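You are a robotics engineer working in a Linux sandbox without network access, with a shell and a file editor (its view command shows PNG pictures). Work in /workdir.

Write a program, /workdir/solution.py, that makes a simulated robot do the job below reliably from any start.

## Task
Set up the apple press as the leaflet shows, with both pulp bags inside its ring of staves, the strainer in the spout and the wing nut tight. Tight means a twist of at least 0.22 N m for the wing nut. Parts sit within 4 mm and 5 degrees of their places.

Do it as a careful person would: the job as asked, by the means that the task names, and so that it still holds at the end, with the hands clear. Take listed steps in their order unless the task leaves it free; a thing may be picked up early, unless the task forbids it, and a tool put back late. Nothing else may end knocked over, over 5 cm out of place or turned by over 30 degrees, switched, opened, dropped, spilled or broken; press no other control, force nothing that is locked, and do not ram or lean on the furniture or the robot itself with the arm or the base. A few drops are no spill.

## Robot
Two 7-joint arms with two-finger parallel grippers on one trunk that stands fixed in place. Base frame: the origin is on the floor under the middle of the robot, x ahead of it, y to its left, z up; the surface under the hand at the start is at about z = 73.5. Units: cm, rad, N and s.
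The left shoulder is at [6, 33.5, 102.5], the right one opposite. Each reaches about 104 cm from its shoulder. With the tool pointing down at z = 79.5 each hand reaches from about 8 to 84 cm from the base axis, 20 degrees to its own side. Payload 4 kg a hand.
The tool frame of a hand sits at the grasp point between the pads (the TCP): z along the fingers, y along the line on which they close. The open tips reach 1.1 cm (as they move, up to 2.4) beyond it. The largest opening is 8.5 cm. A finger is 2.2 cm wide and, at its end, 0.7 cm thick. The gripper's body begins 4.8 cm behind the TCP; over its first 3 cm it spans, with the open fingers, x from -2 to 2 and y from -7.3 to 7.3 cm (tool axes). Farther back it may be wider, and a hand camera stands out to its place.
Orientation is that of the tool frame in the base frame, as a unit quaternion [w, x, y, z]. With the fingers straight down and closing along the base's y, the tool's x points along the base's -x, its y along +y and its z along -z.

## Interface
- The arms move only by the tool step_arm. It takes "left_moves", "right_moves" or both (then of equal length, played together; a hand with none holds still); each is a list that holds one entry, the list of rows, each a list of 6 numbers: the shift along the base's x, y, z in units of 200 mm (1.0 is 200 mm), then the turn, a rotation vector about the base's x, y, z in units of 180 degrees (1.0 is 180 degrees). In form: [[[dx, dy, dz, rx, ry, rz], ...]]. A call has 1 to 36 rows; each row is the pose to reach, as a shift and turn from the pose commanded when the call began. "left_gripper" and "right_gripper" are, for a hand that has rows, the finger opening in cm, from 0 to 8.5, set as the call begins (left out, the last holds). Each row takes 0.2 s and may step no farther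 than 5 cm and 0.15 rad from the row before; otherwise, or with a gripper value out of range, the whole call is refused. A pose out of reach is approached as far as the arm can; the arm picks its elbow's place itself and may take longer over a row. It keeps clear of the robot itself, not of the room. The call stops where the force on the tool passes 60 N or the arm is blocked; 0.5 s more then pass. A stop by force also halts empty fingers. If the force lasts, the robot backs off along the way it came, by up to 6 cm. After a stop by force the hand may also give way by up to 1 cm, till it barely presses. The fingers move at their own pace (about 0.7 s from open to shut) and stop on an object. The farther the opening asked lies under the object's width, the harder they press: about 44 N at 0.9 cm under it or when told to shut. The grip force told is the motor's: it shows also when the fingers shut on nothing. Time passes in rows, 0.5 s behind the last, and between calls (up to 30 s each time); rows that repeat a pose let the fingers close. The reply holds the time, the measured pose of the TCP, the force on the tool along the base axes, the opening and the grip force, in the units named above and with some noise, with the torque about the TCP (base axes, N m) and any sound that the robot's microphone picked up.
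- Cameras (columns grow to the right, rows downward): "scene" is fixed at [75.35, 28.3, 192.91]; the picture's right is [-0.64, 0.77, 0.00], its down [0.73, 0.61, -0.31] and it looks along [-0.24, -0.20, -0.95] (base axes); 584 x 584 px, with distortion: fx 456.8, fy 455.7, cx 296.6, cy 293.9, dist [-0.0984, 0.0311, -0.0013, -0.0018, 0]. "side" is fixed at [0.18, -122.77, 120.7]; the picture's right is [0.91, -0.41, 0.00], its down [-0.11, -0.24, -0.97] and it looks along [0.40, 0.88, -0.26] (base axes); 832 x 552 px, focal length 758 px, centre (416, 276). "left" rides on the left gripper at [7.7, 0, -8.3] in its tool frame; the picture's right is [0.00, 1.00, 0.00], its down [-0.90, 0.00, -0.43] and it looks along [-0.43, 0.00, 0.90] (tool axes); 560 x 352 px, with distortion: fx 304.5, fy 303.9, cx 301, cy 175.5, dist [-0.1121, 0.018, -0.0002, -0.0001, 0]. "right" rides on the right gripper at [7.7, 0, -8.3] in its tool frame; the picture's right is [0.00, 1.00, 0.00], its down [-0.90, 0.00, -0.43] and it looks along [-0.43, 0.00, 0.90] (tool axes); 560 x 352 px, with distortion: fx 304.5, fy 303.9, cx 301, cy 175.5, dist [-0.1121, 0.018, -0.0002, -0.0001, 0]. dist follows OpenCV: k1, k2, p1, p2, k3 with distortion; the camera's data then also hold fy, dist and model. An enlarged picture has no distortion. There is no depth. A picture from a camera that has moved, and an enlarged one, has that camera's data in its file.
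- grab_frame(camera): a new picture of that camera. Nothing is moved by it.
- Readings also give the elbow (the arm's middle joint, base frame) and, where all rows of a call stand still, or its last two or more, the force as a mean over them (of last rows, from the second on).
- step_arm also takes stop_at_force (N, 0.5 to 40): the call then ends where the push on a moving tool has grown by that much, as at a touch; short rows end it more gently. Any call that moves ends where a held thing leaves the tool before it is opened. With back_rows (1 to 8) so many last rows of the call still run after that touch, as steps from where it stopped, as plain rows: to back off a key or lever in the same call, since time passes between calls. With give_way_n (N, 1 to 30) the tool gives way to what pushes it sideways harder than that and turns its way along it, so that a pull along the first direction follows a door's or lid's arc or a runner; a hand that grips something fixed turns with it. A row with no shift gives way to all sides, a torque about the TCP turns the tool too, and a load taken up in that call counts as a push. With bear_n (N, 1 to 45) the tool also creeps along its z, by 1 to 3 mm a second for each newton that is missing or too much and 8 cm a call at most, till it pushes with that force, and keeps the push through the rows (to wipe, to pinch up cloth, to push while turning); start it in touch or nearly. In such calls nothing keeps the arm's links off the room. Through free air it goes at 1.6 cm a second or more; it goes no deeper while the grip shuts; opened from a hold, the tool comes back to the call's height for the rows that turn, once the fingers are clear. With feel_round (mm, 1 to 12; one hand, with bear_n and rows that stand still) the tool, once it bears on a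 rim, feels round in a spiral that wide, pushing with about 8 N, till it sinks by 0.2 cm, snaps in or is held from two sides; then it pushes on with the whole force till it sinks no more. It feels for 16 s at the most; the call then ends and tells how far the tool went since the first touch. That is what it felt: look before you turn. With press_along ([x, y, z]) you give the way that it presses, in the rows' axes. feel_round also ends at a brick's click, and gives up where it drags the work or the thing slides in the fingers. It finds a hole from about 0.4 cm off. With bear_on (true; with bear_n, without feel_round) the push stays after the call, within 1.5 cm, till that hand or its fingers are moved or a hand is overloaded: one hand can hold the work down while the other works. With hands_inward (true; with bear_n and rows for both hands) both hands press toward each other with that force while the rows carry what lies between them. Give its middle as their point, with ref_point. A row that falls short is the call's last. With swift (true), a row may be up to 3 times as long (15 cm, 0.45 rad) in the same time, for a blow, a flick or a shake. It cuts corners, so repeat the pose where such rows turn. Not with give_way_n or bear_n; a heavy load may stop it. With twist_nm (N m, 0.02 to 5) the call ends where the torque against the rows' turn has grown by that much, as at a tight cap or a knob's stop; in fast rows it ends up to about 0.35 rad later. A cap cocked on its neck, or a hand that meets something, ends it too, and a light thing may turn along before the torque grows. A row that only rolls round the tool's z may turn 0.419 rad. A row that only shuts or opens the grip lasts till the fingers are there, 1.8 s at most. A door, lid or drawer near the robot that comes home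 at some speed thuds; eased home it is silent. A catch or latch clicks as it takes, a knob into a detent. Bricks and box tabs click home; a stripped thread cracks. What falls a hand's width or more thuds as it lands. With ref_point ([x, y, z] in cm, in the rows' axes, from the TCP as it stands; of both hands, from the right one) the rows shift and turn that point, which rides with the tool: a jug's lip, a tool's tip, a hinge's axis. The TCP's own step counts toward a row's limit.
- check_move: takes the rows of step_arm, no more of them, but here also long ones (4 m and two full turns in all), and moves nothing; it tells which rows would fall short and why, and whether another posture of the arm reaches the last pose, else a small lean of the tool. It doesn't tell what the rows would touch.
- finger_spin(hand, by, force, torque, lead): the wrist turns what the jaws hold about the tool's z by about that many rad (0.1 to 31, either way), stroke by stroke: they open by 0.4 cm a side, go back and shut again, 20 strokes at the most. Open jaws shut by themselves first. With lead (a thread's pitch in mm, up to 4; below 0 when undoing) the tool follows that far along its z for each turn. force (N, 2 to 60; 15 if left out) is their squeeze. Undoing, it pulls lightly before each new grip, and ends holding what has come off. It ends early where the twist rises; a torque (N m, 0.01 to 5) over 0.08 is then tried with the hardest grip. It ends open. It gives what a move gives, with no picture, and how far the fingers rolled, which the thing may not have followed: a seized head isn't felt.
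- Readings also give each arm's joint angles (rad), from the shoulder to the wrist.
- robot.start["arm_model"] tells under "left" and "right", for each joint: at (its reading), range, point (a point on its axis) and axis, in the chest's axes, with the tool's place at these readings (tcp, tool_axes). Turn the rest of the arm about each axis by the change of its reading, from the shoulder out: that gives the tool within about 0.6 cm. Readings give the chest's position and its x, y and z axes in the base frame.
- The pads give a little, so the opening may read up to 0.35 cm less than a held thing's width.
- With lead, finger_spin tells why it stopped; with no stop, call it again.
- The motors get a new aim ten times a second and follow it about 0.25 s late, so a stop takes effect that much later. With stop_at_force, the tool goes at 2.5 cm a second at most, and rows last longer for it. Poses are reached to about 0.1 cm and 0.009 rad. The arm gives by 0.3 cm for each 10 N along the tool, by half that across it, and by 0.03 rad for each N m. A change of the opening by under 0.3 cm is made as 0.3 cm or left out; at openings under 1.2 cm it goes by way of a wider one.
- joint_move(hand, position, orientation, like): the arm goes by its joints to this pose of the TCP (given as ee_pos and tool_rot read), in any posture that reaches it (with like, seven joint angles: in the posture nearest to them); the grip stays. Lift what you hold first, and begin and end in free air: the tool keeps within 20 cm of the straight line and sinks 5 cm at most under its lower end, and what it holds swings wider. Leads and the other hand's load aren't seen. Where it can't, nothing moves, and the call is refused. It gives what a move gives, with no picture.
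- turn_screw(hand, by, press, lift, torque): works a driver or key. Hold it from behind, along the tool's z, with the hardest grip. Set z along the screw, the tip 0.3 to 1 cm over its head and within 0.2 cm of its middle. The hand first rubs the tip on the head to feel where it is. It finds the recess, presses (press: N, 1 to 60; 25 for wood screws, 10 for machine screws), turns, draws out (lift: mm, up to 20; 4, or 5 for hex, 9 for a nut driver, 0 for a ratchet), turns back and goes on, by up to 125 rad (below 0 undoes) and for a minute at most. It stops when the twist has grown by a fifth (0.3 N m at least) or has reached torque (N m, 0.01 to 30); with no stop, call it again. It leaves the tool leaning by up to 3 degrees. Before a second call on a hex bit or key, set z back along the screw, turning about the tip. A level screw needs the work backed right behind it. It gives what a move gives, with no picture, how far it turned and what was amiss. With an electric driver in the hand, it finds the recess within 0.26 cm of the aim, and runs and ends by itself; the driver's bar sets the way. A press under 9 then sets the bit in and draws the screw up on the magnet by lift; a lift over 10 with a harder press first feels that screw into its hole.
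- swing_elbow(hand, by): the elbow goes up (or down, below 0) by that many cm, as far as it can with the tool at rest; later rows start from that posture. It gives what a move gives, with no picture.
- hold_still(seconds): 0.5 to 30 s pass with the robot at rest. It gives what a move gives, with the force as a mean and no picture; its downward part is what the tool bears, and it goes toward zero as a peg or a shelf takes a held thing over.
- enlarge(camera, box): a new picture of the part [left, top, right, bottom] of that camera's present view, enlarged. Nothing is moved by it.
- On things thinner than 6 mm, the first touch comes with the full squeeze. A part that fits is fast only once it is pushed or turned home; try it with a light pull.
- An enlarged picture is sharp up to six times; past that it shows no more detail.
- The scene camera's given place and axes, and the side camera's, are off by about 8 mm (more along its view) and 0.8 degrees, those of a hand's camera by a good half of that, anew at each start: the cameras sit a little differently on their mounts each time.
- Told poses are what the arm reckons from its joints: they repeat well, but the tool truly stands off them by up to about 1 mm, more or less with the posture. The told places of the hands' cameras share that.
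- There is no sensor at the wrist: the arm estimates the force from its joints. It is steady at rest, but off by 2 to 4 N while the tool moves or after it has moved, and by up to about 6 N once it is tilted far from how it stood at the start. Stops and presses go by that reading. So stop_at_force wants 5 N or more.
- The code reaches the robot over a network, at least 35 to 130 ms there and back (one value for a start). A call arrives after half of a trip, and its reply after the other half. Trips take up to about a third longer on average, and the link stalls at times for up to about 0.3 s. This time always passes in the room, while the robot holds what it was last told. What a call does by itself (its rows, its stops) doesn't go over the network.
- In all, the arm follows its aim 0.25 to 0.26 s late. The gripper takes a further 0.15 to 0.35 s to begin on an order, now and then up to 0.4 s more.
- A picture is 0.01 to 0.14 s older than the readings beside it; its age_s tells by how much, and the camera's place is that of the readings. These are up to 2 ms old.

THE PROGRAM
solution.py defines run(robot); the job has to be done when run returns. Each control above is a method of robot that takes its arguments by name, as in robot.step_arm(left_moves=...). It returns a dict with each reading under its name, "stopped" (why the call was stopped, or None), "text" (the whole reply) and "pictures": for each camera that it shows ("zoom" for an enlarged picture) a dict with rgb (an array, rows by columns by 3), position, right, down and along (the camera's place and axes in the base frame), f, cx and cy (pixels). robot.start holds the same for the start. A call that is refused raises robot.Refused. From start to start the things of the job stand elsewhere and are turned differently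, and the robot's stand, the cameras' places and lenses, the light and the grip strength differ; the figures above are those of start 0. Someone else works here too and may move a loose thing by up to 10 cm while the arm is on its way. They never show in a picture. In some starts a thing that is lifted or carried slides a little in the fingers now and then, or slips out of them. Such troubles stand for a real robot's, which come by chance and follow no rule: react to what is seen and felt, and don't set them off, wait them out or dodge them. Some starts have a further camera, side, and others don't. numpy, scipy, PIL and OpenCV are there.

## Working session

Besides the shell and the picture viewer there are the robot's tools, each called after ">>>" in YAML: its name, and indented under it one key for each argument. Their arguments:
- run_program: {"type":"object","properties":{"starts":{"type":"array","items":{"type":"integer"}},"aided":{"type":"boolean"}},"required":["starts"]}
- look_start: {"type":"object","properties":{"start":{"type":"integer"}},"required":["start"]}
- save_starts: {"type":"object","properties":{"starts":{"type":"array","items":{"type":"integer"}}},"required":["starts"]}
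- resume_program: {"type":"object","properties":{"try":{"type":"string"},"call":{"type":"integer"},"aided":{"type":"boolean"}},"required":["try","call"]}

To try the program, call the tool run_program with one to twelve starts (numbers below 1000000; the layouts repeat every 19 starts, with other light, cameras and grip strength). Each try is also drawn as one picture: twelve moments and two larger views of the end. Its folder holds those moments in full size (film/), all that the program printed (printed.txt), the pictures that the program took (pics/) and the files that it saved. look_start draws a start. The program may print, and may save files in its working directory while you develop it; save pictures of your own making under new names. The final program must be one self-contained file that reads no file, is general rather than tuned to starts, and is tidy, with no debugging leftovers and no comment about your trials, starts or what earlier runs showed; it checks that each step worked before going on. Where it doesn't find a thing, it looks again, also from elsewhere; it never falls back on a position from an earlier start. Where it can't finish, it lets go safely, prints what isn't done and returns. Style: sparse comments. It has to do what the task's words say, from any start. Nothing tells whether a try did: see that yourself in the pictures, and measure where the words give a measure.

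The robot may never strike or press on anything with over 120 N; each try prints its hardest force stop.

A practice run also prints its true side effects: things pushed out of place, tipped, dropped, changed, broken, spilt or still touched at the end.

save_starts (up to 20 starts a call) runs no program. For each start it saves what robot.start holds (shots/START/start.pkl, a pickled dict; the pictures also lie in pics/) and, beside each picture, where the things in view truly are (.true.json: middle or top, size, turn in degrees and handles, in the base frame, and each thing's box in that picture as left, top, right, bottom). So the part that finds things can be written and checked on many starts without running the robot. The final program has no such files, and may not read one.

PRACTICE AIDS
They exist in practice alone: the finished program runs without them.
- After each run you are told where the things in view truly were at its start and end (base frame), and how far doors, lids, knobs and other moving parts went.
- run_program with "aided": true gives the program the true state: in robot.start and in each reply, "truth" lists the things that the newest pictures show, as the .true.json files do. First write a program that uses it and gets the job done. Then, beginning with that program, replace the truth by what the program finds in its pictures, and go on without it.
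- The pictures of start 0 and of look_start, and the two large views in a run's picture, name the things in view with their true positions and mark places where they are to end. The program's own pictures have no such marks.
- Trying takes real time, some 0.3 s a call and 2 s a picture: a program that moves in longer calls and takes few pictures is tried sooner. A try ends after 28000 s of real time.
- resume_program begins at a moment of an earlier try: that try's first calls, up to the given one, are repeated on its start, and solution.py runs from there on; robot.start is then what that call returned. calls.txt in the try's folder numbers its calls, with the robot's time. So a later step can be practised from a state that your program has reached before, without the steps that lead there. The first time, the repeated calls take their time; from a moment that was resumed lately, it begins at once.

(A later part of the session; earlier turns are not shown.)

>>> run_program:
  starts: [139]
  aided: true

```text
start 139: the program ran to its end; ended at 1380 s after 614 calls; force stops 0; side effects: none; picture: runs/042_start139/film.png
truly, at the start (base frame, cm): apple press pan middle [52.3, 3.2, 83.4], turned -83.0 degrees; beech stave middle [55.6, 26.5, 79.6], turned -11.0 degrees; beech stave middle [60.9, 25.5, 79.6], turned -11.0 degrees; beech stave middle [66.2, 24.5, 79.6], turned -11.0 degrees; beech stave middle [54.7, 21.4, 79.6], turned -11.0 degrees; beech stave middle [60.0, 20.4, 79.6], turned -11.0 degrees; beech stave middle [65.3, 19.4, 79.6], turned -11.0 degrees; beech stave middle [50.0, -16.8, 79.6], turned 7.0 degrees; beech stave middle [55.3, -16.1, 79.6], turned 7.0 degrees; beech stave middle [60.7, -15.4, 79.6],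 turned 7.0 degrees; beech stave middle [50.7, -22.0, 79.6], turned 7.0 degrees; beech stave middle [56.0, -21.3, 79.6], turned 7.0 degrees; beech stave middle [61.4, -20.6, 79.6], turned 7.0 degrees; apple pulp bag middle [28.4, 5.1, 76.5], turned 126.0 degrees; apple pulp bag middle [34.7, 40.2, 76.5], turned 25.0 degrees; spout strainer middle [36.5, 29.6, 75.8], turned -97.0 degrees
truly, at the end (base frame, cm): apple press pan middle [52.3, 3.1, 83.4], turned -83.0 degrees; beech stave middle [52.7, -2.7, 84.0], turned -8.0 degrees; beech stave middle [55.8, -2.3, 84.0], turned -158.0 degrees; beech stave middle [59.4, 2.5, 84.0], turned -98.0 degrees; beech stave middle [57.2, 8.0, 84.0], turned -39.0 degrees; beech stave middle [59.1, 5.5, 84.0], turned -68.0 degrees; beech stave middle [58.2, -0.4, 84.0], turned -128.0 degrees; beech stave middle [47.6, 4.2, 84.0], turned 82.0 degrees; beech stave middle [48.0, 1.1, 84.0], turned 112.0 degrees; beech stave middle [49.8, -1.5, 84.0], turned -38.0 degrees; beech stave middle [48.8, 7.0, 84.0], turned 52.0 degrees; beech stave middle [51.3, 8.9, 84.0], turned 22.0 degrees; beech stave middle [54.4, 9.2, 84.0], turned 172.0 degrees; apple pulp bag middle [53.9, 0.5, 81.5], turned -80.0 degrees; apple pulp bag middle [53.2, 6.2, 81.5], turned 96.0 degrees; spout strainer middle [41.7, 1.8, 80.4], turned 97.0 degrees
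612 wing   done
```

```bash
cd /workdir; grep -E 'PLAN|LOCATED|PRINT|DROP' runs/042_start139/log.txt | tail -32 | cut -c1-220
```

```text
[63] PLAN strainer left cost 0.4 w 2.6 g 1 tray (36.84 29.53 78.85 y-7.5 t10.0) pull [0. 0.] -> pan (41.33 1.83 83.45 y-173.0 t10.0) slack 0
[84] PLAN pulp bag left cost 1.6 w 3.9 g 41 table (30.60 6.76 79.82 y-144.5 t20.0) pull [0. 0.] -> pan (51.13 0.16 84.82 y7.0 t20.0) slack 0
[105] PLAN pulp bag left cost 2.9 w 3.9 g 17 table (33.48 42.72 79.82 y115.3 t20.0) pull [0. 0.] -> pan (50.44 5.82 84.82 y-173.0 t20.0) slack 0
[127] PLAN stave left cost 0.4 w 1.2 g 0 rack (65.25 19.45 85.87 y-10.8 t0.0) pull [0. 0.] -> pan (58.27 -0.37 90.27 y-128.0 t0.0) slack 0
[147] PLAN stave left cost 0.5 w 1.2 g 0 rack (66.22 24.56 85.87 y-10.8 t0.0) pull [0. 0.] -> pan (59.48 2.49 90.27 y-98.0 t0.0) slack 0
[167] PLAN stave left cost 0.4 w 1.2 g 0 rack (59.94 20.46 85.87 y-10.8 t0.0) pull [0. 0.] -> pan (59.11 5.57 90.27 y-68.0 t0.0) slack 0
[187] PLAN stave left cost 0.4 w 1.2 g 0 rack (60.91 25.56 85.87 y-10.8 t0.0) pull [0. 0.] -> pan (55.79 -2.24 90.27 y-158.0 t0.0) slack 0
[207] PLAN stave left cost 0.4 w 1.2 g 0 rack (54.64 21.46 85.87 y-10.8 t0.0) pull [0. 0.] -> pan (57.24 8.05 90.27 y-38.0 t0.0) slack 0
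[227] PLAN stave left cost 0.4 w 1.2 g 0 rack (55.61 26.57 85.87 y-10.8 t0.0) pull [0. 0.] -> pan (52.70 -2.62 90.27 y-8.0 t0.0) slack 0
[247] PLAN stave right cost 0.7 w 1.2 g 0 rack (60.66 -15.39 85.87 y7.4 t0.0) pull [0. 0.] -> pan (49.85 -1.40 90.27 y-38.0 t0.0) slack 0
[269] PLAN stave right cost 0.6 w 1.2 g 1 rack (61.60 -20.51 85.85 y7.4 t10.0) pull [0. 0.] -> pan (54.11 9.30 90.25 y172.0 t10.0) slack 0
[290] PLAN stave right cost 0.4 w 1.2 g 0 rack (55.31 -16.08 85.87 y7.4 t0.0) pull [0. 0.] -> pan (47.98 1.08 90.27 y112.0 t0.0) slack 0
[310] PLAN stave right cost 0.5 w 1.2 g 2 rack (55.71 -21.28 85.85 y7.4 t10.0) pull [0. 0.] -> pan (51.05 8.79 90.25 y22.0 t10.0) slack 0
[330] PLAN stave right cost 0.4 w 1.2 g 0 rack (49.95 -16.78 85.87 y7.4 t0.0) pull [0. 0.] -> pan (47.60 4.16 90.27 y82.0 t0.0) slack 0
[350] PLAN stave right cost 0.4 w 1.2 g 0 rack (50.62 -21.94 85.87 y7.4 t0.0) pull [0. 0.] -> pan (48.82 7.02 90.27 y52.0 t0.0) slack 0
[370] PLAN hoop right cost 0.4 w 1.4 g 0 table (61.71 -41.81 76.32 y8.3 t0.0) pull [0. 0.] -> pan (52.53 11.61 90.72 y97.0 t0.0) slack 0
[391] PLAN plate left cost 1.1 w 3.2 g 0 table (48.25 50.16 77.83 y-135.0 t0.0) pull [0. 0.] -> pan (53.54 3.33 88.83 y7.0 t0.0) slack 0
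[414] PLAN block left cost 0.5 w 4.8 g 4 table (38.73 -38.64 77.06 y-60.0 t20.0) pull [0. 0.] -> pan (53.16 3.28 91.46 y7.0 t20.0) slack 0
[435] PLAN washer right cost 1.8 w 3.2 g 7 tray (35.88 24.62 78.23 y-67.5 t0.0) pull [0. 0.] -> pan (53.54 3.33 93.83 y7.0 t0.0) slack 0.45
[458] PLAN wing nut right cost 2.4 w 8.0 g 1 table (37.37 -17.26 75.46 y-24.6 t20.0) pull [0. 0.] -> pan (53.61 2.77 95.18 y97.0 t70.0) slack 0
[470] DROP wing nut (56.97 0.81 98.89 y-173.0 t0.1)
[470] PRINT Trouble: the wing nut dropped
[486] LOCATED wing nut (70.76 -9.11 73.50 y-107.8 t0.0) [70.76 -9.11 75.15] table
[486] PLAN wing nut right cost 6.4 w 0.7 g 53 table (69.45 -13.19 77.80 y72.2 t30.0) pull [0. 0.] -> pan (52.94 -0.92 97.18 y82.0 t30.0) slack 0
```

>>> run_program:
  starts: [140,141,143,145,146,148,149,131,135]
  aided: true

```text
start 140: the program ran to its end; ended at 2717 s after 962 calls; force stops 0; side effects: none; picture: runs/043_start140/film.png
truly, at the start (base frame, cm): apple press pan middle [67.5, 2.8, 83.4], turned -95.0 degrees; beech stave middle [67.7, 33.7, 79.6], turned -21.0 degrees; beech stave middle [72.7, 31.8, 79.6], turned -21.0 degrees; beech stave middle [77.7, 29.8, 79.6], turned -21.0 degrees; beech stave middle [65.8, 28.9, 79.6], turned -21.0 degrees; beech stave middle [70.8, 26.9, 79.6], turned -21.0 degrees; beech stave middle [75.8, 24.9, 79.6], turned -21.0 degrees; beech stave middle [64.2, -15.3, 79.6], turned -2.0 degrees; beech stave middle [69.6, -15.5, 79.6], turned -2.0 degrees; beech stave middle [75.0, -15.7, 79.6], turned -2.0 degrees; beech stave middle [64.0, -20.5, 79.6], turned -2.0 degrees; beech stave middle [69.4, -20.7, 79.6], turned -2.0 degrees; beech stave middle [74.8, -20.9, 79.6], turned -2.0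 degrees; apple pulp bag middle [51.0, 37.1, 76.5], turned 95.0 degrees; apple pulp bag middle [56.8, 50.6, 76.5], turned -44.0 degrees; spout strainer middle [49.9, 21.2, 75.8], turned -96.0 degrees
truly, at the end (base frame, cm): apple press pan middle [67.5, 2.8, 83.4], turned -95.0 degrees; beech stave middle [67.6, 8.7, 84.0], turned 10.0 degrees; beech stave middle [66.6, -2.9, 84.0], turned -20.0 degrees; beech stave middle [73.3, 6.6, 84.0], turned -50.0 degrees; beech stave middle [62.8, 1.7, 84.0], turned 100.0 degrees; beech stave middle [64.1, -1.1, 84.0], turned -50.0 degrees; beech stave middle [70.7, 8.3, 84.0], turned -20.0 degrees; beech stave middle [63.0, 4.7, 84.0], turned 70.0 degrees; beech stave middle [69.7, -3.2, 84.0], turned 10.0 degrees; beech stave middle [74.3, 0.7, 84.0], turned 70.0 degrees; beech stave middle [74.6, 3.8, 84.0], turned -80.0 degrees; beech stave middle [64.8, 7.3, 84.0], turned 40.0 degrees; beech stave middle [72.5, -1.9, 84.0], turned 40.0 degrees; apple pulp bag middle [69.1, 5.5, 81.5], turned 84.0 degrees; apple pulp bag middle [68.5, 0.0, 81.5], turned -94.0 degrees; spout strainer middle [56.7, 3.7, 80.4], turned 85.0 degrees
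954 block washe the washer is not to be found within reach ['1 x washer not in place', '1 x wing nut not in place', 'wing nut not tight']

start 141: the program ran to its end; ended at 2574 s after 933 calls; force stops 0; side effects: none; picture: runs/043_start141/film.png
truly, at the start (base frame, cm): apple press pan middle [54.7, 4.0, 83.4], turned -94.0 degrees; beech stave middle [44.0, 25.5, 79.6], turned -5.0 degrees; beech stave middle [49.4, 25.1, 79.6], turned -5.0 degrees; beech stave middle [54.8, 24.7, 79.6], turned -5.0 degrees; beech stave middle [43.6, 20.4, 79.6], turned -5.0 degrees; beech stave middle [49.0, 19.9, 79.6], turned -5.0 degrees; beech stave middle [54.4, 19.5, 79.6], turned -5.0 degrees; beech stave middle [41.2, -18.3, 79.6], turned 8.0 degrees; beech stave middle [46.5, -17.6, 79.6], turned 8.0 degrees; beech stave middle [51.9, -16.8, 79.6], turned 8.0 degrees; beech stave middle [41.9, -23.5, 79.6], turned 8.0 degrees; beech stave middle [47.3, -22.7, 79.6], turned 8.0 degrees; beech stave middle [52.6, -21.9, 79.6], turned 8.0 degrees; apple pulp bag middle [75.5, 32.0, 76.5], turned 71.0 degrees; apple pulp bag middle [40.1, 45.5, 76.5], turned -20.0 degrees; spout strainer middle [33.3, 21.7, 75.8], turned -96.0 degrees
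truly, at the end (base frame, cm): apple press pan middle [54.7, 4.0, 83.4], turned -94.0 degrees; beech stave middle [57.9, 9.6, 84.0], turned -19.0 degrees; beech stave middle [60.5, 7.8, 84.0], turned -49.0 degrees; beech stave middle [59.9, -0.6, 84.0], turned -139.0 degrees; beech stave middle [54.0, -1.8, 84.0], turned -19.0 degrees; beech stave middle [57.1, -2.0, 84.0], turned -169.0 degrees; beech stave middle [61.6, 1.9, 84.0], turned -109.0 degrees; beech stave middle [52.0, 8.4, 84.0], turned -139.0 degrees; beech stave middle [54.8, 9.8, 84.0], turned -169.0 degrees; beech stave middle [61.8, 5.0, 84.0], turned -79.0 degrees; beech stave middle [50.3, 5.8, 84.0], turned 70.0 degrees; beech stave middle [50.1, 2.7, 84.0], turned 101.0 degrees; beech stave middle [51.5, -0.1, 84.0], turned 131.0 degrees; apple pulp bag middle [56.3, 6.7, 81.5], turned 86.0 degrees; apple pulp bag middle [55.9, 1.1, 81.5], turned -93.0 degrees; spout strainer middle [44.0, 4.7, 80.4], turned 87.0 degrees
921 washe the washer is not to be found within reach ['1 x plate not in place', '1 x block not in place', '1 x washer not in place', '1 x wing nut not in place', 'wing nut not tight']

start 143: the program ran to its end; ended at 1168 s after 462 calls; force stops 0; side effects: none; picture: runs/043_start143/film.png
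truly, at the start (base frame, cm): apple press pan middle [51.0, 9.9, 83.4], turned -96.0 degrees; beech stave middle [44.8, 36.7, 79.6], turned 2.0 degrees; beech stave middle [50.2, 36.9, 79.6], turned 2.0 degrees; beech stave middle [55.6, 37.0, 79.6], turned 2.0 degrees; beech stave middle [44.9, 31.5, 79.6], turned 2.0 degrees; beech stave middle [50.3, 31.7, 79.6], turned 2.0 degrees; beech stave middle [55.7, 31.8, 79.6], turned 2.0 degrees; beech stave middle [48.6, -9.4, 79.6], turned -1.0 degrees; beech stave middle [54.0, -9.5, 79.6], turned -1.0 degrees; beech stave middle [59.4, -9.5, 79.6], turned -1.0 degrees; beech stave middle [48.5, -14.6, 79.6], turned -1.0 degrees; beech stave middle [53.9, -14.7, 79.6], turned -1.0 degrees; beech stave middle [59.3, -14.7, 79.6], turned -1.0 degrees; apple pulp bag middle [34.4, 46.6, 76.5], turned -125.0 degrees; apple pulp bag middle [40.0, 58.5, 76.5], turned -162.0 degrees; spout strainer middle [35.7, 35.5, 75.8], turned -85.0 degrees
truly, at the end (base frame, cm): apple press pan middle [51.0, 9.9, 83.4], turned -96.0 degrees; beech stave middle [50.1, 4.2, 84.0], turned -21.0 degrees; beech stave middle [53.2, 3.9, 84.0], turned -170.0 degrees; beech stave middle [56.0, 5.1, 84.0], turned -141.0 degrees; beech stave middle [56.9, 13.5, 84.0], turned -51.0 degrees; beech stave middle [58.2, 10.7, 84.0], turned -81.0 degrees; beech stave middle [57.8, 7.6, 84.0], turned -110.0 degrees; beech stave middle [48.4, 14.4, 84.0], turned -141.0 degrees; beech stave middle [51.3, 15.7, 84.0], turned -171.0 degrees; beech stave middle [54.4, 15.4, 84.0], turned -20.0 degrees; beech stave middle [46.6, 11.9, 84.0], turned -111.0 degrees; beech stave middle [46.3, 8.8, 84.0], turned 100.0 degrees; beech stave middle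 [47.6, 6.0, 84.0], turned 130.0 degrees; apple pulp bag middle [52.7, 12.6, 81.5], turned 83.0 degrees; apple pulp bag middle [51.9, 6.8, 81.5], turned -97.0 degrees; spout strainer middle [40.3, 11.0, 80.4], turned -96.0 degrees
460 plate too much has gone wrong ['1 x plate not in place', '1 x block not in place', '1 x washer not in place', '1 x wing nut not in place', 'wing nut not tight']

start 145: the program ran to its end; ended at 2491 s after 958 calls; force stops 0; side effects: none; picture: runs/043_start145/film.png
truly, at the start (base frame, cm): apple press pan middle [55.9, -0.7, 83.4], turned -82.0 degrees; beech stave middle [53.1, 24.0, 79.6], turned -11.0 degrees; beech stave middle [58.4, 22.9, 79.6], turned -11.0 degrees; beech stave middle [63.7, 21.8, 79.6], turned -11.0 degrees; beech stave middle [52.1, 18.9, 79.6], turned -11.0 degrees; beech stave middle [57.4, 17.8, 79.6], turned -11.0 degrees; beech stave middle [62.7, 16.7, 79.6], turned -11.0 degrees; beech stave middle [49.5, -18.2, 79.6], turned 3.0 degrees; beech stave middle [54.9, -17.9, 79.6], turned 3.0 degrees; beech stave middle [60.3, -17.6, 79.6], turned 3.0 degrees; beech stave middle [49.7, -23.4, 79.6], turned 3.0 degrees; beech stave middle [55.1, -23.1, 79.6], turned 3.0 degrees; beech stave middle [60.5, -22.8, 79.6], turned 3.0 degrees; apple pulp bag middle [42.0, 32.4, 76.5], turned -152.0 degrees; apple pulp bag middle [39.9, 51.1, 76.5], turned 66.0 degrees; spout strainer middle [39.2, 22.3, 75.8], turned -92.0 degrees
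truly, at the end (base frame, cm): apple press pan middle [55.9, -0.7, 83.4], turned -82.0 degrees; beech stave middle [56.4, -6.4, 84.0], turned -8.0 degrees; beech stave middle [59.5, -6.0, 84.0], turned -156.0 degrees; beech stave middle [62.6, 1.9, 84.0], turned -67.0 degrees; beech stave middle [57.8, 5.5, 84.0], turned -7.0 degrees; beech stave middle [60.7, 4.3, 84.0], turned -37.0 degrees; beech stave middle [63.0, -1.2, 84.0], turned -97.0 degrees; beech stave middle [53.6, -5.2, 84.0], turned 143.0 degrees; beech stave middle [51.2, 0.2, 84.0], turned 83.0 degrees; beech stave middle [61.9, -4.1, 84.0], turned 53.0 degrees; beech stave middle [51.7, -2.8, 84.0], turned 113.0 degrees; beech stave middle [52.4, 3.0, 84.0], turned 53.0 degrees; beech stave middle [54.7, 5.0, 84.0], turned 24.0 degrees; apple pulp bag middle [56.7, 2.4, 81.5], turned 98.0 degrees; apple pulp bag middle [57.5, -3.4, 81.5], turned -82.0 degrees; spout strainer middle [45.3, -2.2, 80.4], turned 98.0 degrees
957 block washe wing   done

start 146: the program ran to its end; ended at 4632 s after 2233 calls; force stops 0; side effects: none; picture: runs/043_start146/film.png
truly, at the start (base frame, cm): apple press pan middle [64.4, 13.7, 83.4], turned -92.0 degrees; beech stave middle [59.3, 34.9, 79.6], turned 11.0 degrees; beech stave middle [64.6, 35.9, 79.6], turned 11.0 degrees; beech stave middle [69.9, 37.0, 79.6], turned 11.0 degrees; beech stave middle [60.3, 29.8, 79.6], turned 11.0 degrees; beech stave middle [65.6, 30.8, 79.6], turned 11.0 degrees; beech stave middle [70.9, 31.9, 79.6], turned 11.0 degrees; beech stave middle [60.7, -3.1, 79.6], turned -18.0 degrees; beech stave middle [65.8, -4.8, 79.6], turned -18.0 degrees; beech stave middle [71.0, -6.4, 79.6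], turned -18.0 degrees; beech stave middle [59.1, -8.1, 79.6], turned -18.0 degrees; beech stave middle [64.2, -9.7, 79.6], turned -18.0 degrees; beech stave middle [69.4, -11.4, 79.6], turned -18.0 degrees; apple pulp bag middle [44.5, 45.7, 76.5], turned -31.0 degrees; apple pulp bag middle [45.7, 58.8, 76.5], turned -105.0 degrees; spout strainer middle [43.2, 30.6, 75.8], turned -116.0 degrees
truly, at the end (base frame, cm): apple press pan middle [64.4, 13.7, 83.4], turned -92.0 degrees; beech stave middle [67.4, 19.4, 84.0], turned -17.0 degrees; beech stave middle [70.0, 17.7, 84.0], turned -47.0 degrees; beech stave middle [71.5, 15.0, 84.0], turned -78.0 degrees; beech stave middle [63.8, 7.9, 84.0], turned -17.0 degrees; beech stave middle [66.9, 7.8, 84.0], turned 13.0 degrees; beech stave middle [69.6, 9.3, 84.0], turned 43.0 degrees; beech stave middle [61.5, 18.1, 84.0], turned -138.0 degrees; beech stave middle [64.3, 19.5, 84.0], turned 13.0 degrees; beech stave middle [71.3, 11.9, 84.0], turned 73.0 degrees; beech stave middle [59.9, 15.5, 84.0], turned 72.0 degrees; beech stave middle [59.7, 12.3, 84.0], turned -77.0 degrees; beech stave middle [61.2, 9.6, 84.0], turned -48.0 degrees; apple pulp bag middle [65.9, 16.4, 81.5], turned 86.0 degrees; apple pulp bag middle [65.6, 10.7, 81.5], turned -90.0 degrees; spout strainer middle [53.6, 14.1, 80.4], turned 88.0 degrees
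2225 washe too much has gone wrong ['1 x plate not in place', '1 x block not in place', '1 x washer not in place', '1 x wing nut not in place', 'wing nut not tight']

start 148: the program ran to its end; ended at 2613 s after 933 calls; force stops 0; side effects: none; picture: runs/043_start148/film.png
truly, at the start (base frame, cm): apple press pan middle [63.2, 16.7, 83.4], turned -96.0 degrees; beech stave middle [54.5, 38.5, 79.6], turned -1.0 degrees; beech stave middle [59.9, 38.4, 79.6], turned -1.0 degrees; beech stave middle [65.3, 38.4, 79.6], turned -1.0 degrees; beech stave middle [54.4, 33.3, 79.6], turned -1.0 degrees; beech stave middle [59.8, 33.2, 79.6], turned -1.0 degrees; beech stave middle [65.2, 33.2, 79.6], turned -1.0 degrees; beech stave middle [50.0, -6.4, 79.6], turned 31.0 degrees; beech stave middle [54.6, -3.7, 79.6], turned 31.0 degrees; beech stave middle [59.3, -0.9, 79.6], turned 31.0 degrees; beech stave middle [52.6, -10.9, 79.6], turned 31.0 degrees; beech stave middle [57.3, -8.1, 79.6], turned 31.0 degrees; beech stave middle [61.9, -5.4, 79.6], turned 31.0 degrees; apple pulp bag middle [46.4, 51.9, 76.5], turned -156.0 degrees; apple pulp bag middle [54.9, 62.2, 76.5], turned -180.0 degrees; spout strainer middle [43.5, 38.8, 75.8], turned -79.0 degrees
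truly, at the end (base frame, cm): apple press pan middle [63.2, 16.7, 83.4], turned -96.0 degrees; beech stave middle [58.5, 15.6, 84.0], turned 99.0 degrees; beech stave middle [62.2, 11.0, 84.0], turned -21.0 degrees; beech stave middle [68.1, 11.8, 84.0], turned -141.0 degrees; beech stave middle [58.8, 18.7, 84.0], turned 69.0 degrees; beech stave middle [63.5, 22.5, 84.0], turned 9.0 degrees; beech stave middle [69.1, 20.3, 84.0], turned -51.0 degrees; beech stave middle [60.7, 21.2, 84.0], turned -141.0 degrees; beech stave middle [66.6, 22.1, 84.0], turned 159.0 degrees; beech stave middle [70.3, 17.4, 84.0], turned -81.0 degrees; beech stave middle [59.7, 12.8, 84.0], turned 129.0 degrees; beech stave middle [65.3, 10.6, 84.0], turned 9.0 degrees; beech stave middle [70.0, 14.4, 84.0], turned 69.0 degrees; apple pulp bag middle [64.8, 19.3, 81.5], turned 83.0 degrees; apple pulp bag middle [64.1, 13.6, 81.5], turned -93.0 degrees; spout strainer middle [52.5, 17.9, 80.4], turned -96.0 degrees
927 washe the washer is not to be found within reach ['1 x washer not in place', '1 x wing nut not in place', 'wing nut not tight']

start 149: the program ran to its end; ended at 2898 s after 1004 calls; force stops 0; side effects: none; picture: runs/043_start149/film.png
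truly, at the start (base frame, cm): apple press pan middle [65.0, 12.9, 83.4], turned -85.0 degrees; beech stave middle [60.4, 37.7, 79.6], turned -8.0 degrees; beech stave middle [65.7, 36.9, 79.6], turned -8.0 degrees; beech stave middle [71.1, 36.1, 79.6], turned -8.0 degrees; beech stave middle [59.6, 32.5, 79.6], turned -8.0 degrees; beech stave middle [65.0, 31.8, 79.6], turned -8.0 degrees; beech stave middle [70.3, 31.0, 79.6], turned -8.0 degrees; beech stave middle [59.4, -4.1, 79.6], turned -4.0 degrees; beech stave middle [64.7, -4.4, 79.6], turned -4.0 degrees; beech stave middle [70.1, -4.8, 79.6], turned -4.0 degrees; beech stave middle [59.0, -9.3, 79.6], turned -4.0 degrees; beech stave middle [64.4, -9.6, 79.6], turned -4.0 degrees; beech stave middle [69.8, -10.0, 79.6], turned -4.0 degrees; apple pulp bag middle [57.1, 56.8, 76.5], turned 71.0 degrees; apple pulp bag middle [42.0, 49.3, 76.5], turned 131.0 degrees; spout strainer middle [51.4, 36.6, 75.8], turned -90.0 degrees
truly, at the end (base frame, cm): apple press pan middle [65.0, 12.9, 83.4], turned -85.0 degrees; beech stave middle [65.1, 7.0, 84.0], turned -10.0 degrees; beech stave middle [68.2, 7.3, 84.0], turned -160.0 degrees; beech stave middle [72.1, 11.9, 84.0], turned -100.0 degrees; beech stave middle [67.2, 18.8, 84.0], turned -10.0 degrees; beech stave middle [70.0, 17.5, 84.0], turned -40.0 degrees; beech stave middle [71.8, 15.0, 84.0], turned -70.0 degrees; beech stave middle [61.6, 16.8, 84.0], turned -130.0 degrees; beech stave middle [64.1, 18.6, 84.0], turned 20.0 degrees; beech stave middle [70.7, 9.1, 84.0], turned 50.0 degrees; beech stave middle [60.3, 14.0, 84.0], turned -100.0 degrees; beech stave middle [60.6, 10.9, 84.0], turned -71.0 degrees; beech stave middle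 [62.3, 8.4, 84.0], turned -40.0 degrees; apple pulp bag middle [65.8, 15.9, 81.5], turned 97.0 degrees; apple pulp bag middle [66.5, 10.0, 81.5], turned -84.0 degrees; spout strainer middle [54.2, 11.9, 80.4], turned 95.0 degrees
988 block the block is not to be found within reach ['1 x block not in place', '1 x washer not in place', '1 x wing nut not in place', 'wing nut not tight']

start 131: the program ran to its end; ended at 2548 s after 841 calls; force stops 0; side effects: bp plate on the floor; picture: runs/043_start131/film.png
truly, at the start (base frame, cm): apple press pan middle [60.6, 16.2, 83.4], turned 89.0 degrees; beech stave middle [54.4, 40.6, 79.6], turned -7.0 degrees; beech stave middle [59.8, 39.9, 79.6], turned -7.0 degrees; beech stave middle [65.2, 39.2, 79.6], turned -7.0 degrees; beech stave middle [53.8, 35.4, 79.6], turned -7.0 degrees; beech stave middle [59.2, 34.8, 79.6], turned -7.0 degrees; beech stave middle [64.5, 34.1, 79.6], turned -7.0 degrees; beech stave middle [52.1, -6.0, 79.6], turned 15.0 degrees; beech stave middle [57.3, -4.6, 79.6], turned 15.0 degrees; beech stave middle [62.5, -3.2, 79.6], turned 15.0 degrees; beech stave middle [53.5, -11.0, 79.6], turned 15.0 degrees; beech stave middle [58.7, -9.6, 79.6], turned 15.0 degrees; beech stave middle [63.9, -8.2, 79.6], turned 15.0 degrees; apple pulp bag middle [49.7, 49.3, 76.5], turned 107.0 degrees; apple pulp bag middle [45.9, 63.4, 76.5], turned 63.0 degrees; spout strainer middle [42.5, 32.1, 75.8], turned -93.0 degrees
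truly, at the end (base frame, cm): apple press pan middle [60.6, 16.2, 83.4], turned 89.0 degrees; beech stave middle [63.8, 20.4, 84.0], turned -46.0 degrees; beech stave middle [65.3, 17.7, 84.0], turned -76.0 degrees; beech stave middle [65.2, 14.6, 84.0], turned -106.0 degrees; beech stave middle [57.8, 10.6, 84.0], turned -16.0 degrees; beech stave middle [60.9, 10.4, 84.0], turned 14.0 degrees; beech stave middle [63.6, 11.9, 84.0], turned -136.0 degrees; beech stave middle [55.3, 20.6, 84.0], turned -136.0 degrees; beech stave middle [58.0, 22.1, 84.0], turned -166.0 degrees; beech stave middle [61.1, 22.0, 84.0], turned -16.0 degrees; beech stave middle [53.7, 17.9, 84.0], turned -106.0 degrees; beech stave middle [53.6, 14.9, 84.0], turned -76.0 degrees; beech stave middle [55.1, 12.1, 84.0], turned -46.0 degrees; apple pulp bag middle [59.6, 19.1, 81.5], turned 88.0 degrees; apple pulp bag middle [59.2, 13.3, 81.5], turned -93.0 degrees; spout strainer middle [71.4, 16.0, 80.4], turned -91.0 degrees
833 plate the plate is not to be found within reach ['1 x plate not in place', '1 x block not in place', '1 x washer not in place', '1 x wing nut not in place', 'wing nut not tight']

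start 135: the program ran to its end; ended at 2929 s after 1033 calls; force stops 0; side effects: none; picture: runs/043_start135/film.png
truly, at the start (base frame, cm): apple press pan middle [53.0, 4.7, 83.4], turned -97.0 degrees; beech stave middle [49.4, 26.2, 79.6], turned -1.0 degrees; beech stave middle [54.8, 26.0, 79.6], turned -1.0 degrees; beech stave middle [60.2, 25.9, 79.6], turned -1.0 degrees; beech stave middle [49.3, 21.0, 79.6], turned -1.0 degrees; beech stave middle [54.7, 20.8, 79.6], turned -1.0 degrees; beech stave middle [60.1, 20.7, 79.6], turned -1.0 degrees; beech stave middle [38.8, -12.5, 79.6], turned 2.0 degrees; beech stave middle [44.2, -12.3, 79.6], turned 2.0 degrees; beech stave middle [49.6, -12.2, 79.6], turned 2.0 degrees; beech stave middle [39.0, -17.7, 79.6], turned 2.0 degrees; beech stave middle [44.4, -17.5, 79.6], turned 2.0 degrees; beech stave middle [49.8, -17.4, 79.6], turned 2.0 degrees; apple pulp bag middle [30.9, 35.7, 76.5], turned -60.0 degrees; apple pulp bag middle [44.6, 45.8, 76.5], turned 163.0 degrees; spout strainer middle [41.1, 28.3, 75.8], turned -93.0 degrees
truly, at the end (base frame, cm): apple press pan middle [53.1, 4.7, 83.4], turned -97.0 degrees; beech stave middle [56.5, 10.1, 84.0], turned -22.0 degrees; beech stave middle [55.1, -1.3, 84.0], turned -172.0 degrees; beech stave middle [58.0, -0.1, 84.0], turned -142.0 degrees; beech stave middle [52.0, -1.0, 84.0], turned -22.0 degrees; beech stave middle [60.2, 5.4, 84.0], turned -82.0 degrees; beech stave middle [59.7, 2.4, 84.0], turned -112.0 degrees; beech stave middle [50.6, 9.3, 84.0], turned -142.0 degrees; beech stave middle [53.4, 10.5, 84.0], turned 8.0 degrees; beech stave middle [58.9, 8.2, 84.0], turned 128.0 degrees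; beech stave middle [48.7, 6.8, 84.0], turned 68.0 degrees; beech stave middle [48.3, 3.7, 84.0], turned -82.0 degrees; beech stave middle [49.5, 0.9, 84.0], turned -52.0 degrees; apple pulp bag middle [54.6, 7.5, 81.5], turned 84.0 degrees; apple pulp bag middle [53.8, 1.7, 81.5], turned -96.0 degrees; spout strainer middle [42.3, 6.0, 80.4], turned 83.0 degrees
1028 wing  the wing nut is not to be found within reach ['1 x block not in place', '1 x washer not in place', '1 x wing nut not in place', 'wing nut not tight']
```

```bash
cd /workdir; for s in 140 141 143 146 148 149 131 135; do echo "== $s"; awk '/DROP/{f=1} f' runs/043_start$s/log.txt | grep -E 'PLAN|LOCATED|PRINT|DROP|FAILED' | cut -c1-150 | head -14; done
```

```text
== 140
[478] DROP block (66.06 3.39 94.86 y175.0 t0.3)
[478] PRINT Trouble: the block dropped
[495] LOCATED block (62.96 4.19 89.78 y-10.3 t0.6) [62.96  4.17 91.58] table
[495] PLAN block left cost 0.2 w 4.8 g 2 table (62.89 4.33 93.39 y-70.3 t9.5) pull [0. 0.] -> pan (68.40 2.94 91.51 y-19.9 t10.0) slack 0
[514] PLAN washer left cost 2.5 w 3.2 g 9 tray (49.18 15.91 78.20 y53.9 t10.0) pull [0. 0.] -> pan (68.20 3.01 93.80 y-19.9 t10.0) slack 0.45
[529] DROP washer (65.43 0.03 97.91 y160.1 t0.1)
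[529] PRINT Trouble: the washer dropped
[546] LOCATED washer (62.50 -2.60 79.30 y-130.8 t31.0) [62.42 -2.66 79.47] table
[546] PRINT Trouble: the washer cannot be taken where it seems to lie
== 141
[460] DROP washer (55.26 4.20 97.95 y176.3 t0.1)
[460] PRINT Trouble: the washer dropped
[477] LOCATED washer (52.77 5.63 85.92 y8.5 t1.3) [52.76  5.63 86.12] table
[477] PLAN block right cost 0.0 w 4.8 g 0 pan (55.97 3.82 91.53 y-3.8 t0.0) pull [0. 0.] -> table (46.00 -38.00 77.13 y-120.0 t0.0) slack 0
[513] LOCATED washer (52.78 5.64 85.89 y1.7 t2.3) [52.78  5.63 86.09] table
[513] PLAN plate right cost 1.2 w 3.2 g 0 pan (55.98 3.85 88.83 y-3.8 t0.0) pull [0. 0.] -> table (34.00 -4.00 77.83 y180.0 t0.0) slack 0
[551] LOCATED washer (37.37 -5.66 74.88 y65.0 t0.6) [37.37 -5.67 75.08] table
[551] PRINT Trouble: the washer cannot be taken where it seems to lie
== 143
[413] DROP plate (52.09 10.50 94.53 y174.4 t0.3)
[413] PRINT Trouble: the plate dropped
[430] LOCATED plate (49.83 15.52 91.33 y-122.2 t0.3) [49.83 15.53 89.63] table
[430] PLAN plate left cost 10.2 w 1.4 g 35 table (47.87 20.49 90.66 y5.3 t89.7) pull [0. 0.] -> air (36.34 12.16 89.20 y157.5 t90.0) slack 0
[445] PLAN plate right cost 1.1 w 3.2 g 0 air (33.00 8.00 92.83 y-165.0 t0.0) pull [0. 0.] -> pan (52.18 9.75 88.83 y-5.7 t0.0) slack 0
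[453] PRINT Trouble: the plate was missed
[455] PRINT Trouble: no free way for the left arm
[455] PRINT Trouble: no free way for the left arm
[455] PRINT Trouble: no free way for the left arm
[455] PRINT Trouble: no free way for the left arm
[455] PRINT Trouble: no free way for the left arm
[455] PRINT Trouble: no free way for the left arm
[455] PRINT Trouble: no free way for the left arm
[455] PRINT Trouble: no free way for the left arm
== 146
[458] DROP washer (63.56 14.66 97.86 y177.6 t0.3)
[458] PRINT Trouble: the washer dropped
[475] LOCATED washer (62.67 15.15 85.82 y-47.6 t1.9) [62.67 15.16 86.02] table
[475] PLAN block left cost 0.0 w 4.8 g 0 pan (65.70 13.69 91.53 y-2.3 t0.0) pull [0. 0.] -> table (54.00 54.00 77.13 y-135.0 t0.0) slack 0
[511] LOCATED washer (62.67 15.16 85.83 y134.0 t0.9) [62.67 15.16 86.03] table
[511] PLAN plate left cost 1.2 w 3.2 g 0 pan (65.68 13.67 88.83 y-2.3 t0.0) pull [0. 0.] -> table (46.00 44.00 77.83 y-150.0 t0.0) slack 0
[549] LOCATED washer (49.43 44.36 74.80 y-4.5 t0.7) [49.43 44.37 75.  ] table
[549] PRINT Trouble: the washer cannot be taken where it seems to lie
[949] LOCATED washer (46.06 44.05 76.47 y-49.3 t3.1) [46.05 44.05 76.67] table
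[949] PLAN washer left cost 2.9 w 3.2 g 7 table (45.96 44.12 78.80 y55.7 t3.1) pull [0. 0.] -> tray (41.09 26.11 78.23 y-116.1 t0.0) slack 0
[999] PRINT Trouble: the tray does not take the washer
[1020] LOCATED tray (42.21 28.30 73.50 y63.8 t0.0) [42.21 28.3  74.28] table
[1020] PLAN washer left cost 3.0 w 3.2 g 8 table (46.40 44.51 78.78 y24.6 t8.1) pull [0. 0.] -> tray (41.23 25.68 78.20 y-71.2 t10.0) slack 0
[1070] PRINT Trouble: the tray does not take the washer
== 148
[454] DROP washer (62.36 20.26 97.92 y174.0 t0.3)
[454] PRINT Trouble: the washer dropped
[539] LOCATED washer (56.63 22.43 73.50 y-4.8 t0.0) [56.63 22.43 73.7 ] table
[539] PRINT Trouble: the washer cannot be taken where it seems to lie
== 149
[448] DROP block (61.81 12.72 94.85 y-175.3 t0.4)
[448] PRINT Trouble: the block dropped
[730] LOCATED block (56.54 -5.84 78.26 y-90.6 t85.2) [58.33 -5.97 78.41] table
[730] PLAN block left cost 2.3 w 4.8 g 11 table (56.98 -6.00 79.27 y171.4 t35.5) pull [0. 0.] -> pan (66.34 13.92 90.96 y-100.2 t60.0) slack 0
[736] PRINT Trouble: the block has been moved
== 131
[415] DROP plate (59.05 16.30 94.56 y-151.2 t0.1)
[415] PRINT Trouble: the plate dropped
[432] LOCATED plate (44.41 16.29 77.19 y67.1 t14.6) [44.83 16.35 75.55] table
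[437] PRINT Trouble: the plate had to be pushed free
[456] LOCATED plate (41.66 10.26 76.90 y-178.8 t0.0) [41.66 10.26 75.2 ] table
[461] PRINT Trouble: the plate had to be pushed free
[478] LOCATED plate (39.94 10.42 76.90 y-10.3 t0.0) [39.94 10.42 75.2 ] table
[483] PRINT Trouble: the plate had to be pushed free
[500] LOCATED plate (38.38 11.18 76.90 y-154.6 t0.0) [38.38 11.18 75.2 ] table
[505] PRINT Trouble: the plate had to be pushed free
[523] LOCATED plate (36.85 12.12 76.90 y-67.1 t0.0) [36.85 12.12 75.2 ] table
[528] PRINT Trouble: the plate had to be pushed free
== 135
[564] DROP wing nut (53.96 6.51 98.86 y173.5 t0.3)
[564] PRINT Trouble: the wing nut dropped
[596] LOCATED wing nut (53.12 9.03 87.23 y-163.4 t89.5) [53.59  7.45 87.22] table
[596] PLAN washer right cost 4.8 w 3.2 g 14 pan (54.22 4.51 93.95 y-6.6 t0.0) pull [0. 0.] -> tray (40.77 23.22 78.35 y-78.0 t0.0) slack 0
[603] PRINT Trouble: the washer was missed
[620] LOCATED wing nut (53.22 8.98 87.16 y15.1 t89.3) [53.65  7.39 87.18] table
[638] LOCATED washer (54.34 4.52 91.49 y-61.4 t0.7) [54.34  4.52 91.69] pan
[638] PLAN washer left cost 5.3 w 3.2 g 14 pan (54.32 4.49 93.94 y-121.4 t0.7) pull [0. 0.] -> tray (40.77 23.22 78.35 y-93.0 t0.0) slack 0
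[684] LOCATED wing nut (53.05 8.98 87.25 y-165.2 t87.9) [53.47  7.38 87.31] table
[684] PLAN block left cost 0.0 w 4.8 g 0 pan (54.33 4.57 91.53 y53.6 t0.0) pull [0. 0.] -> table (58.00 44.00 77.13 y-150.0 t0.0) slack 0
[720] LOCATED wing nut (53.08 8.93 87.35 y-164.9 t89.5) [53.51  7.34 87.36] table
[720] PRINT Trouble: the wing nut cannot be taken where it seems to lie
```

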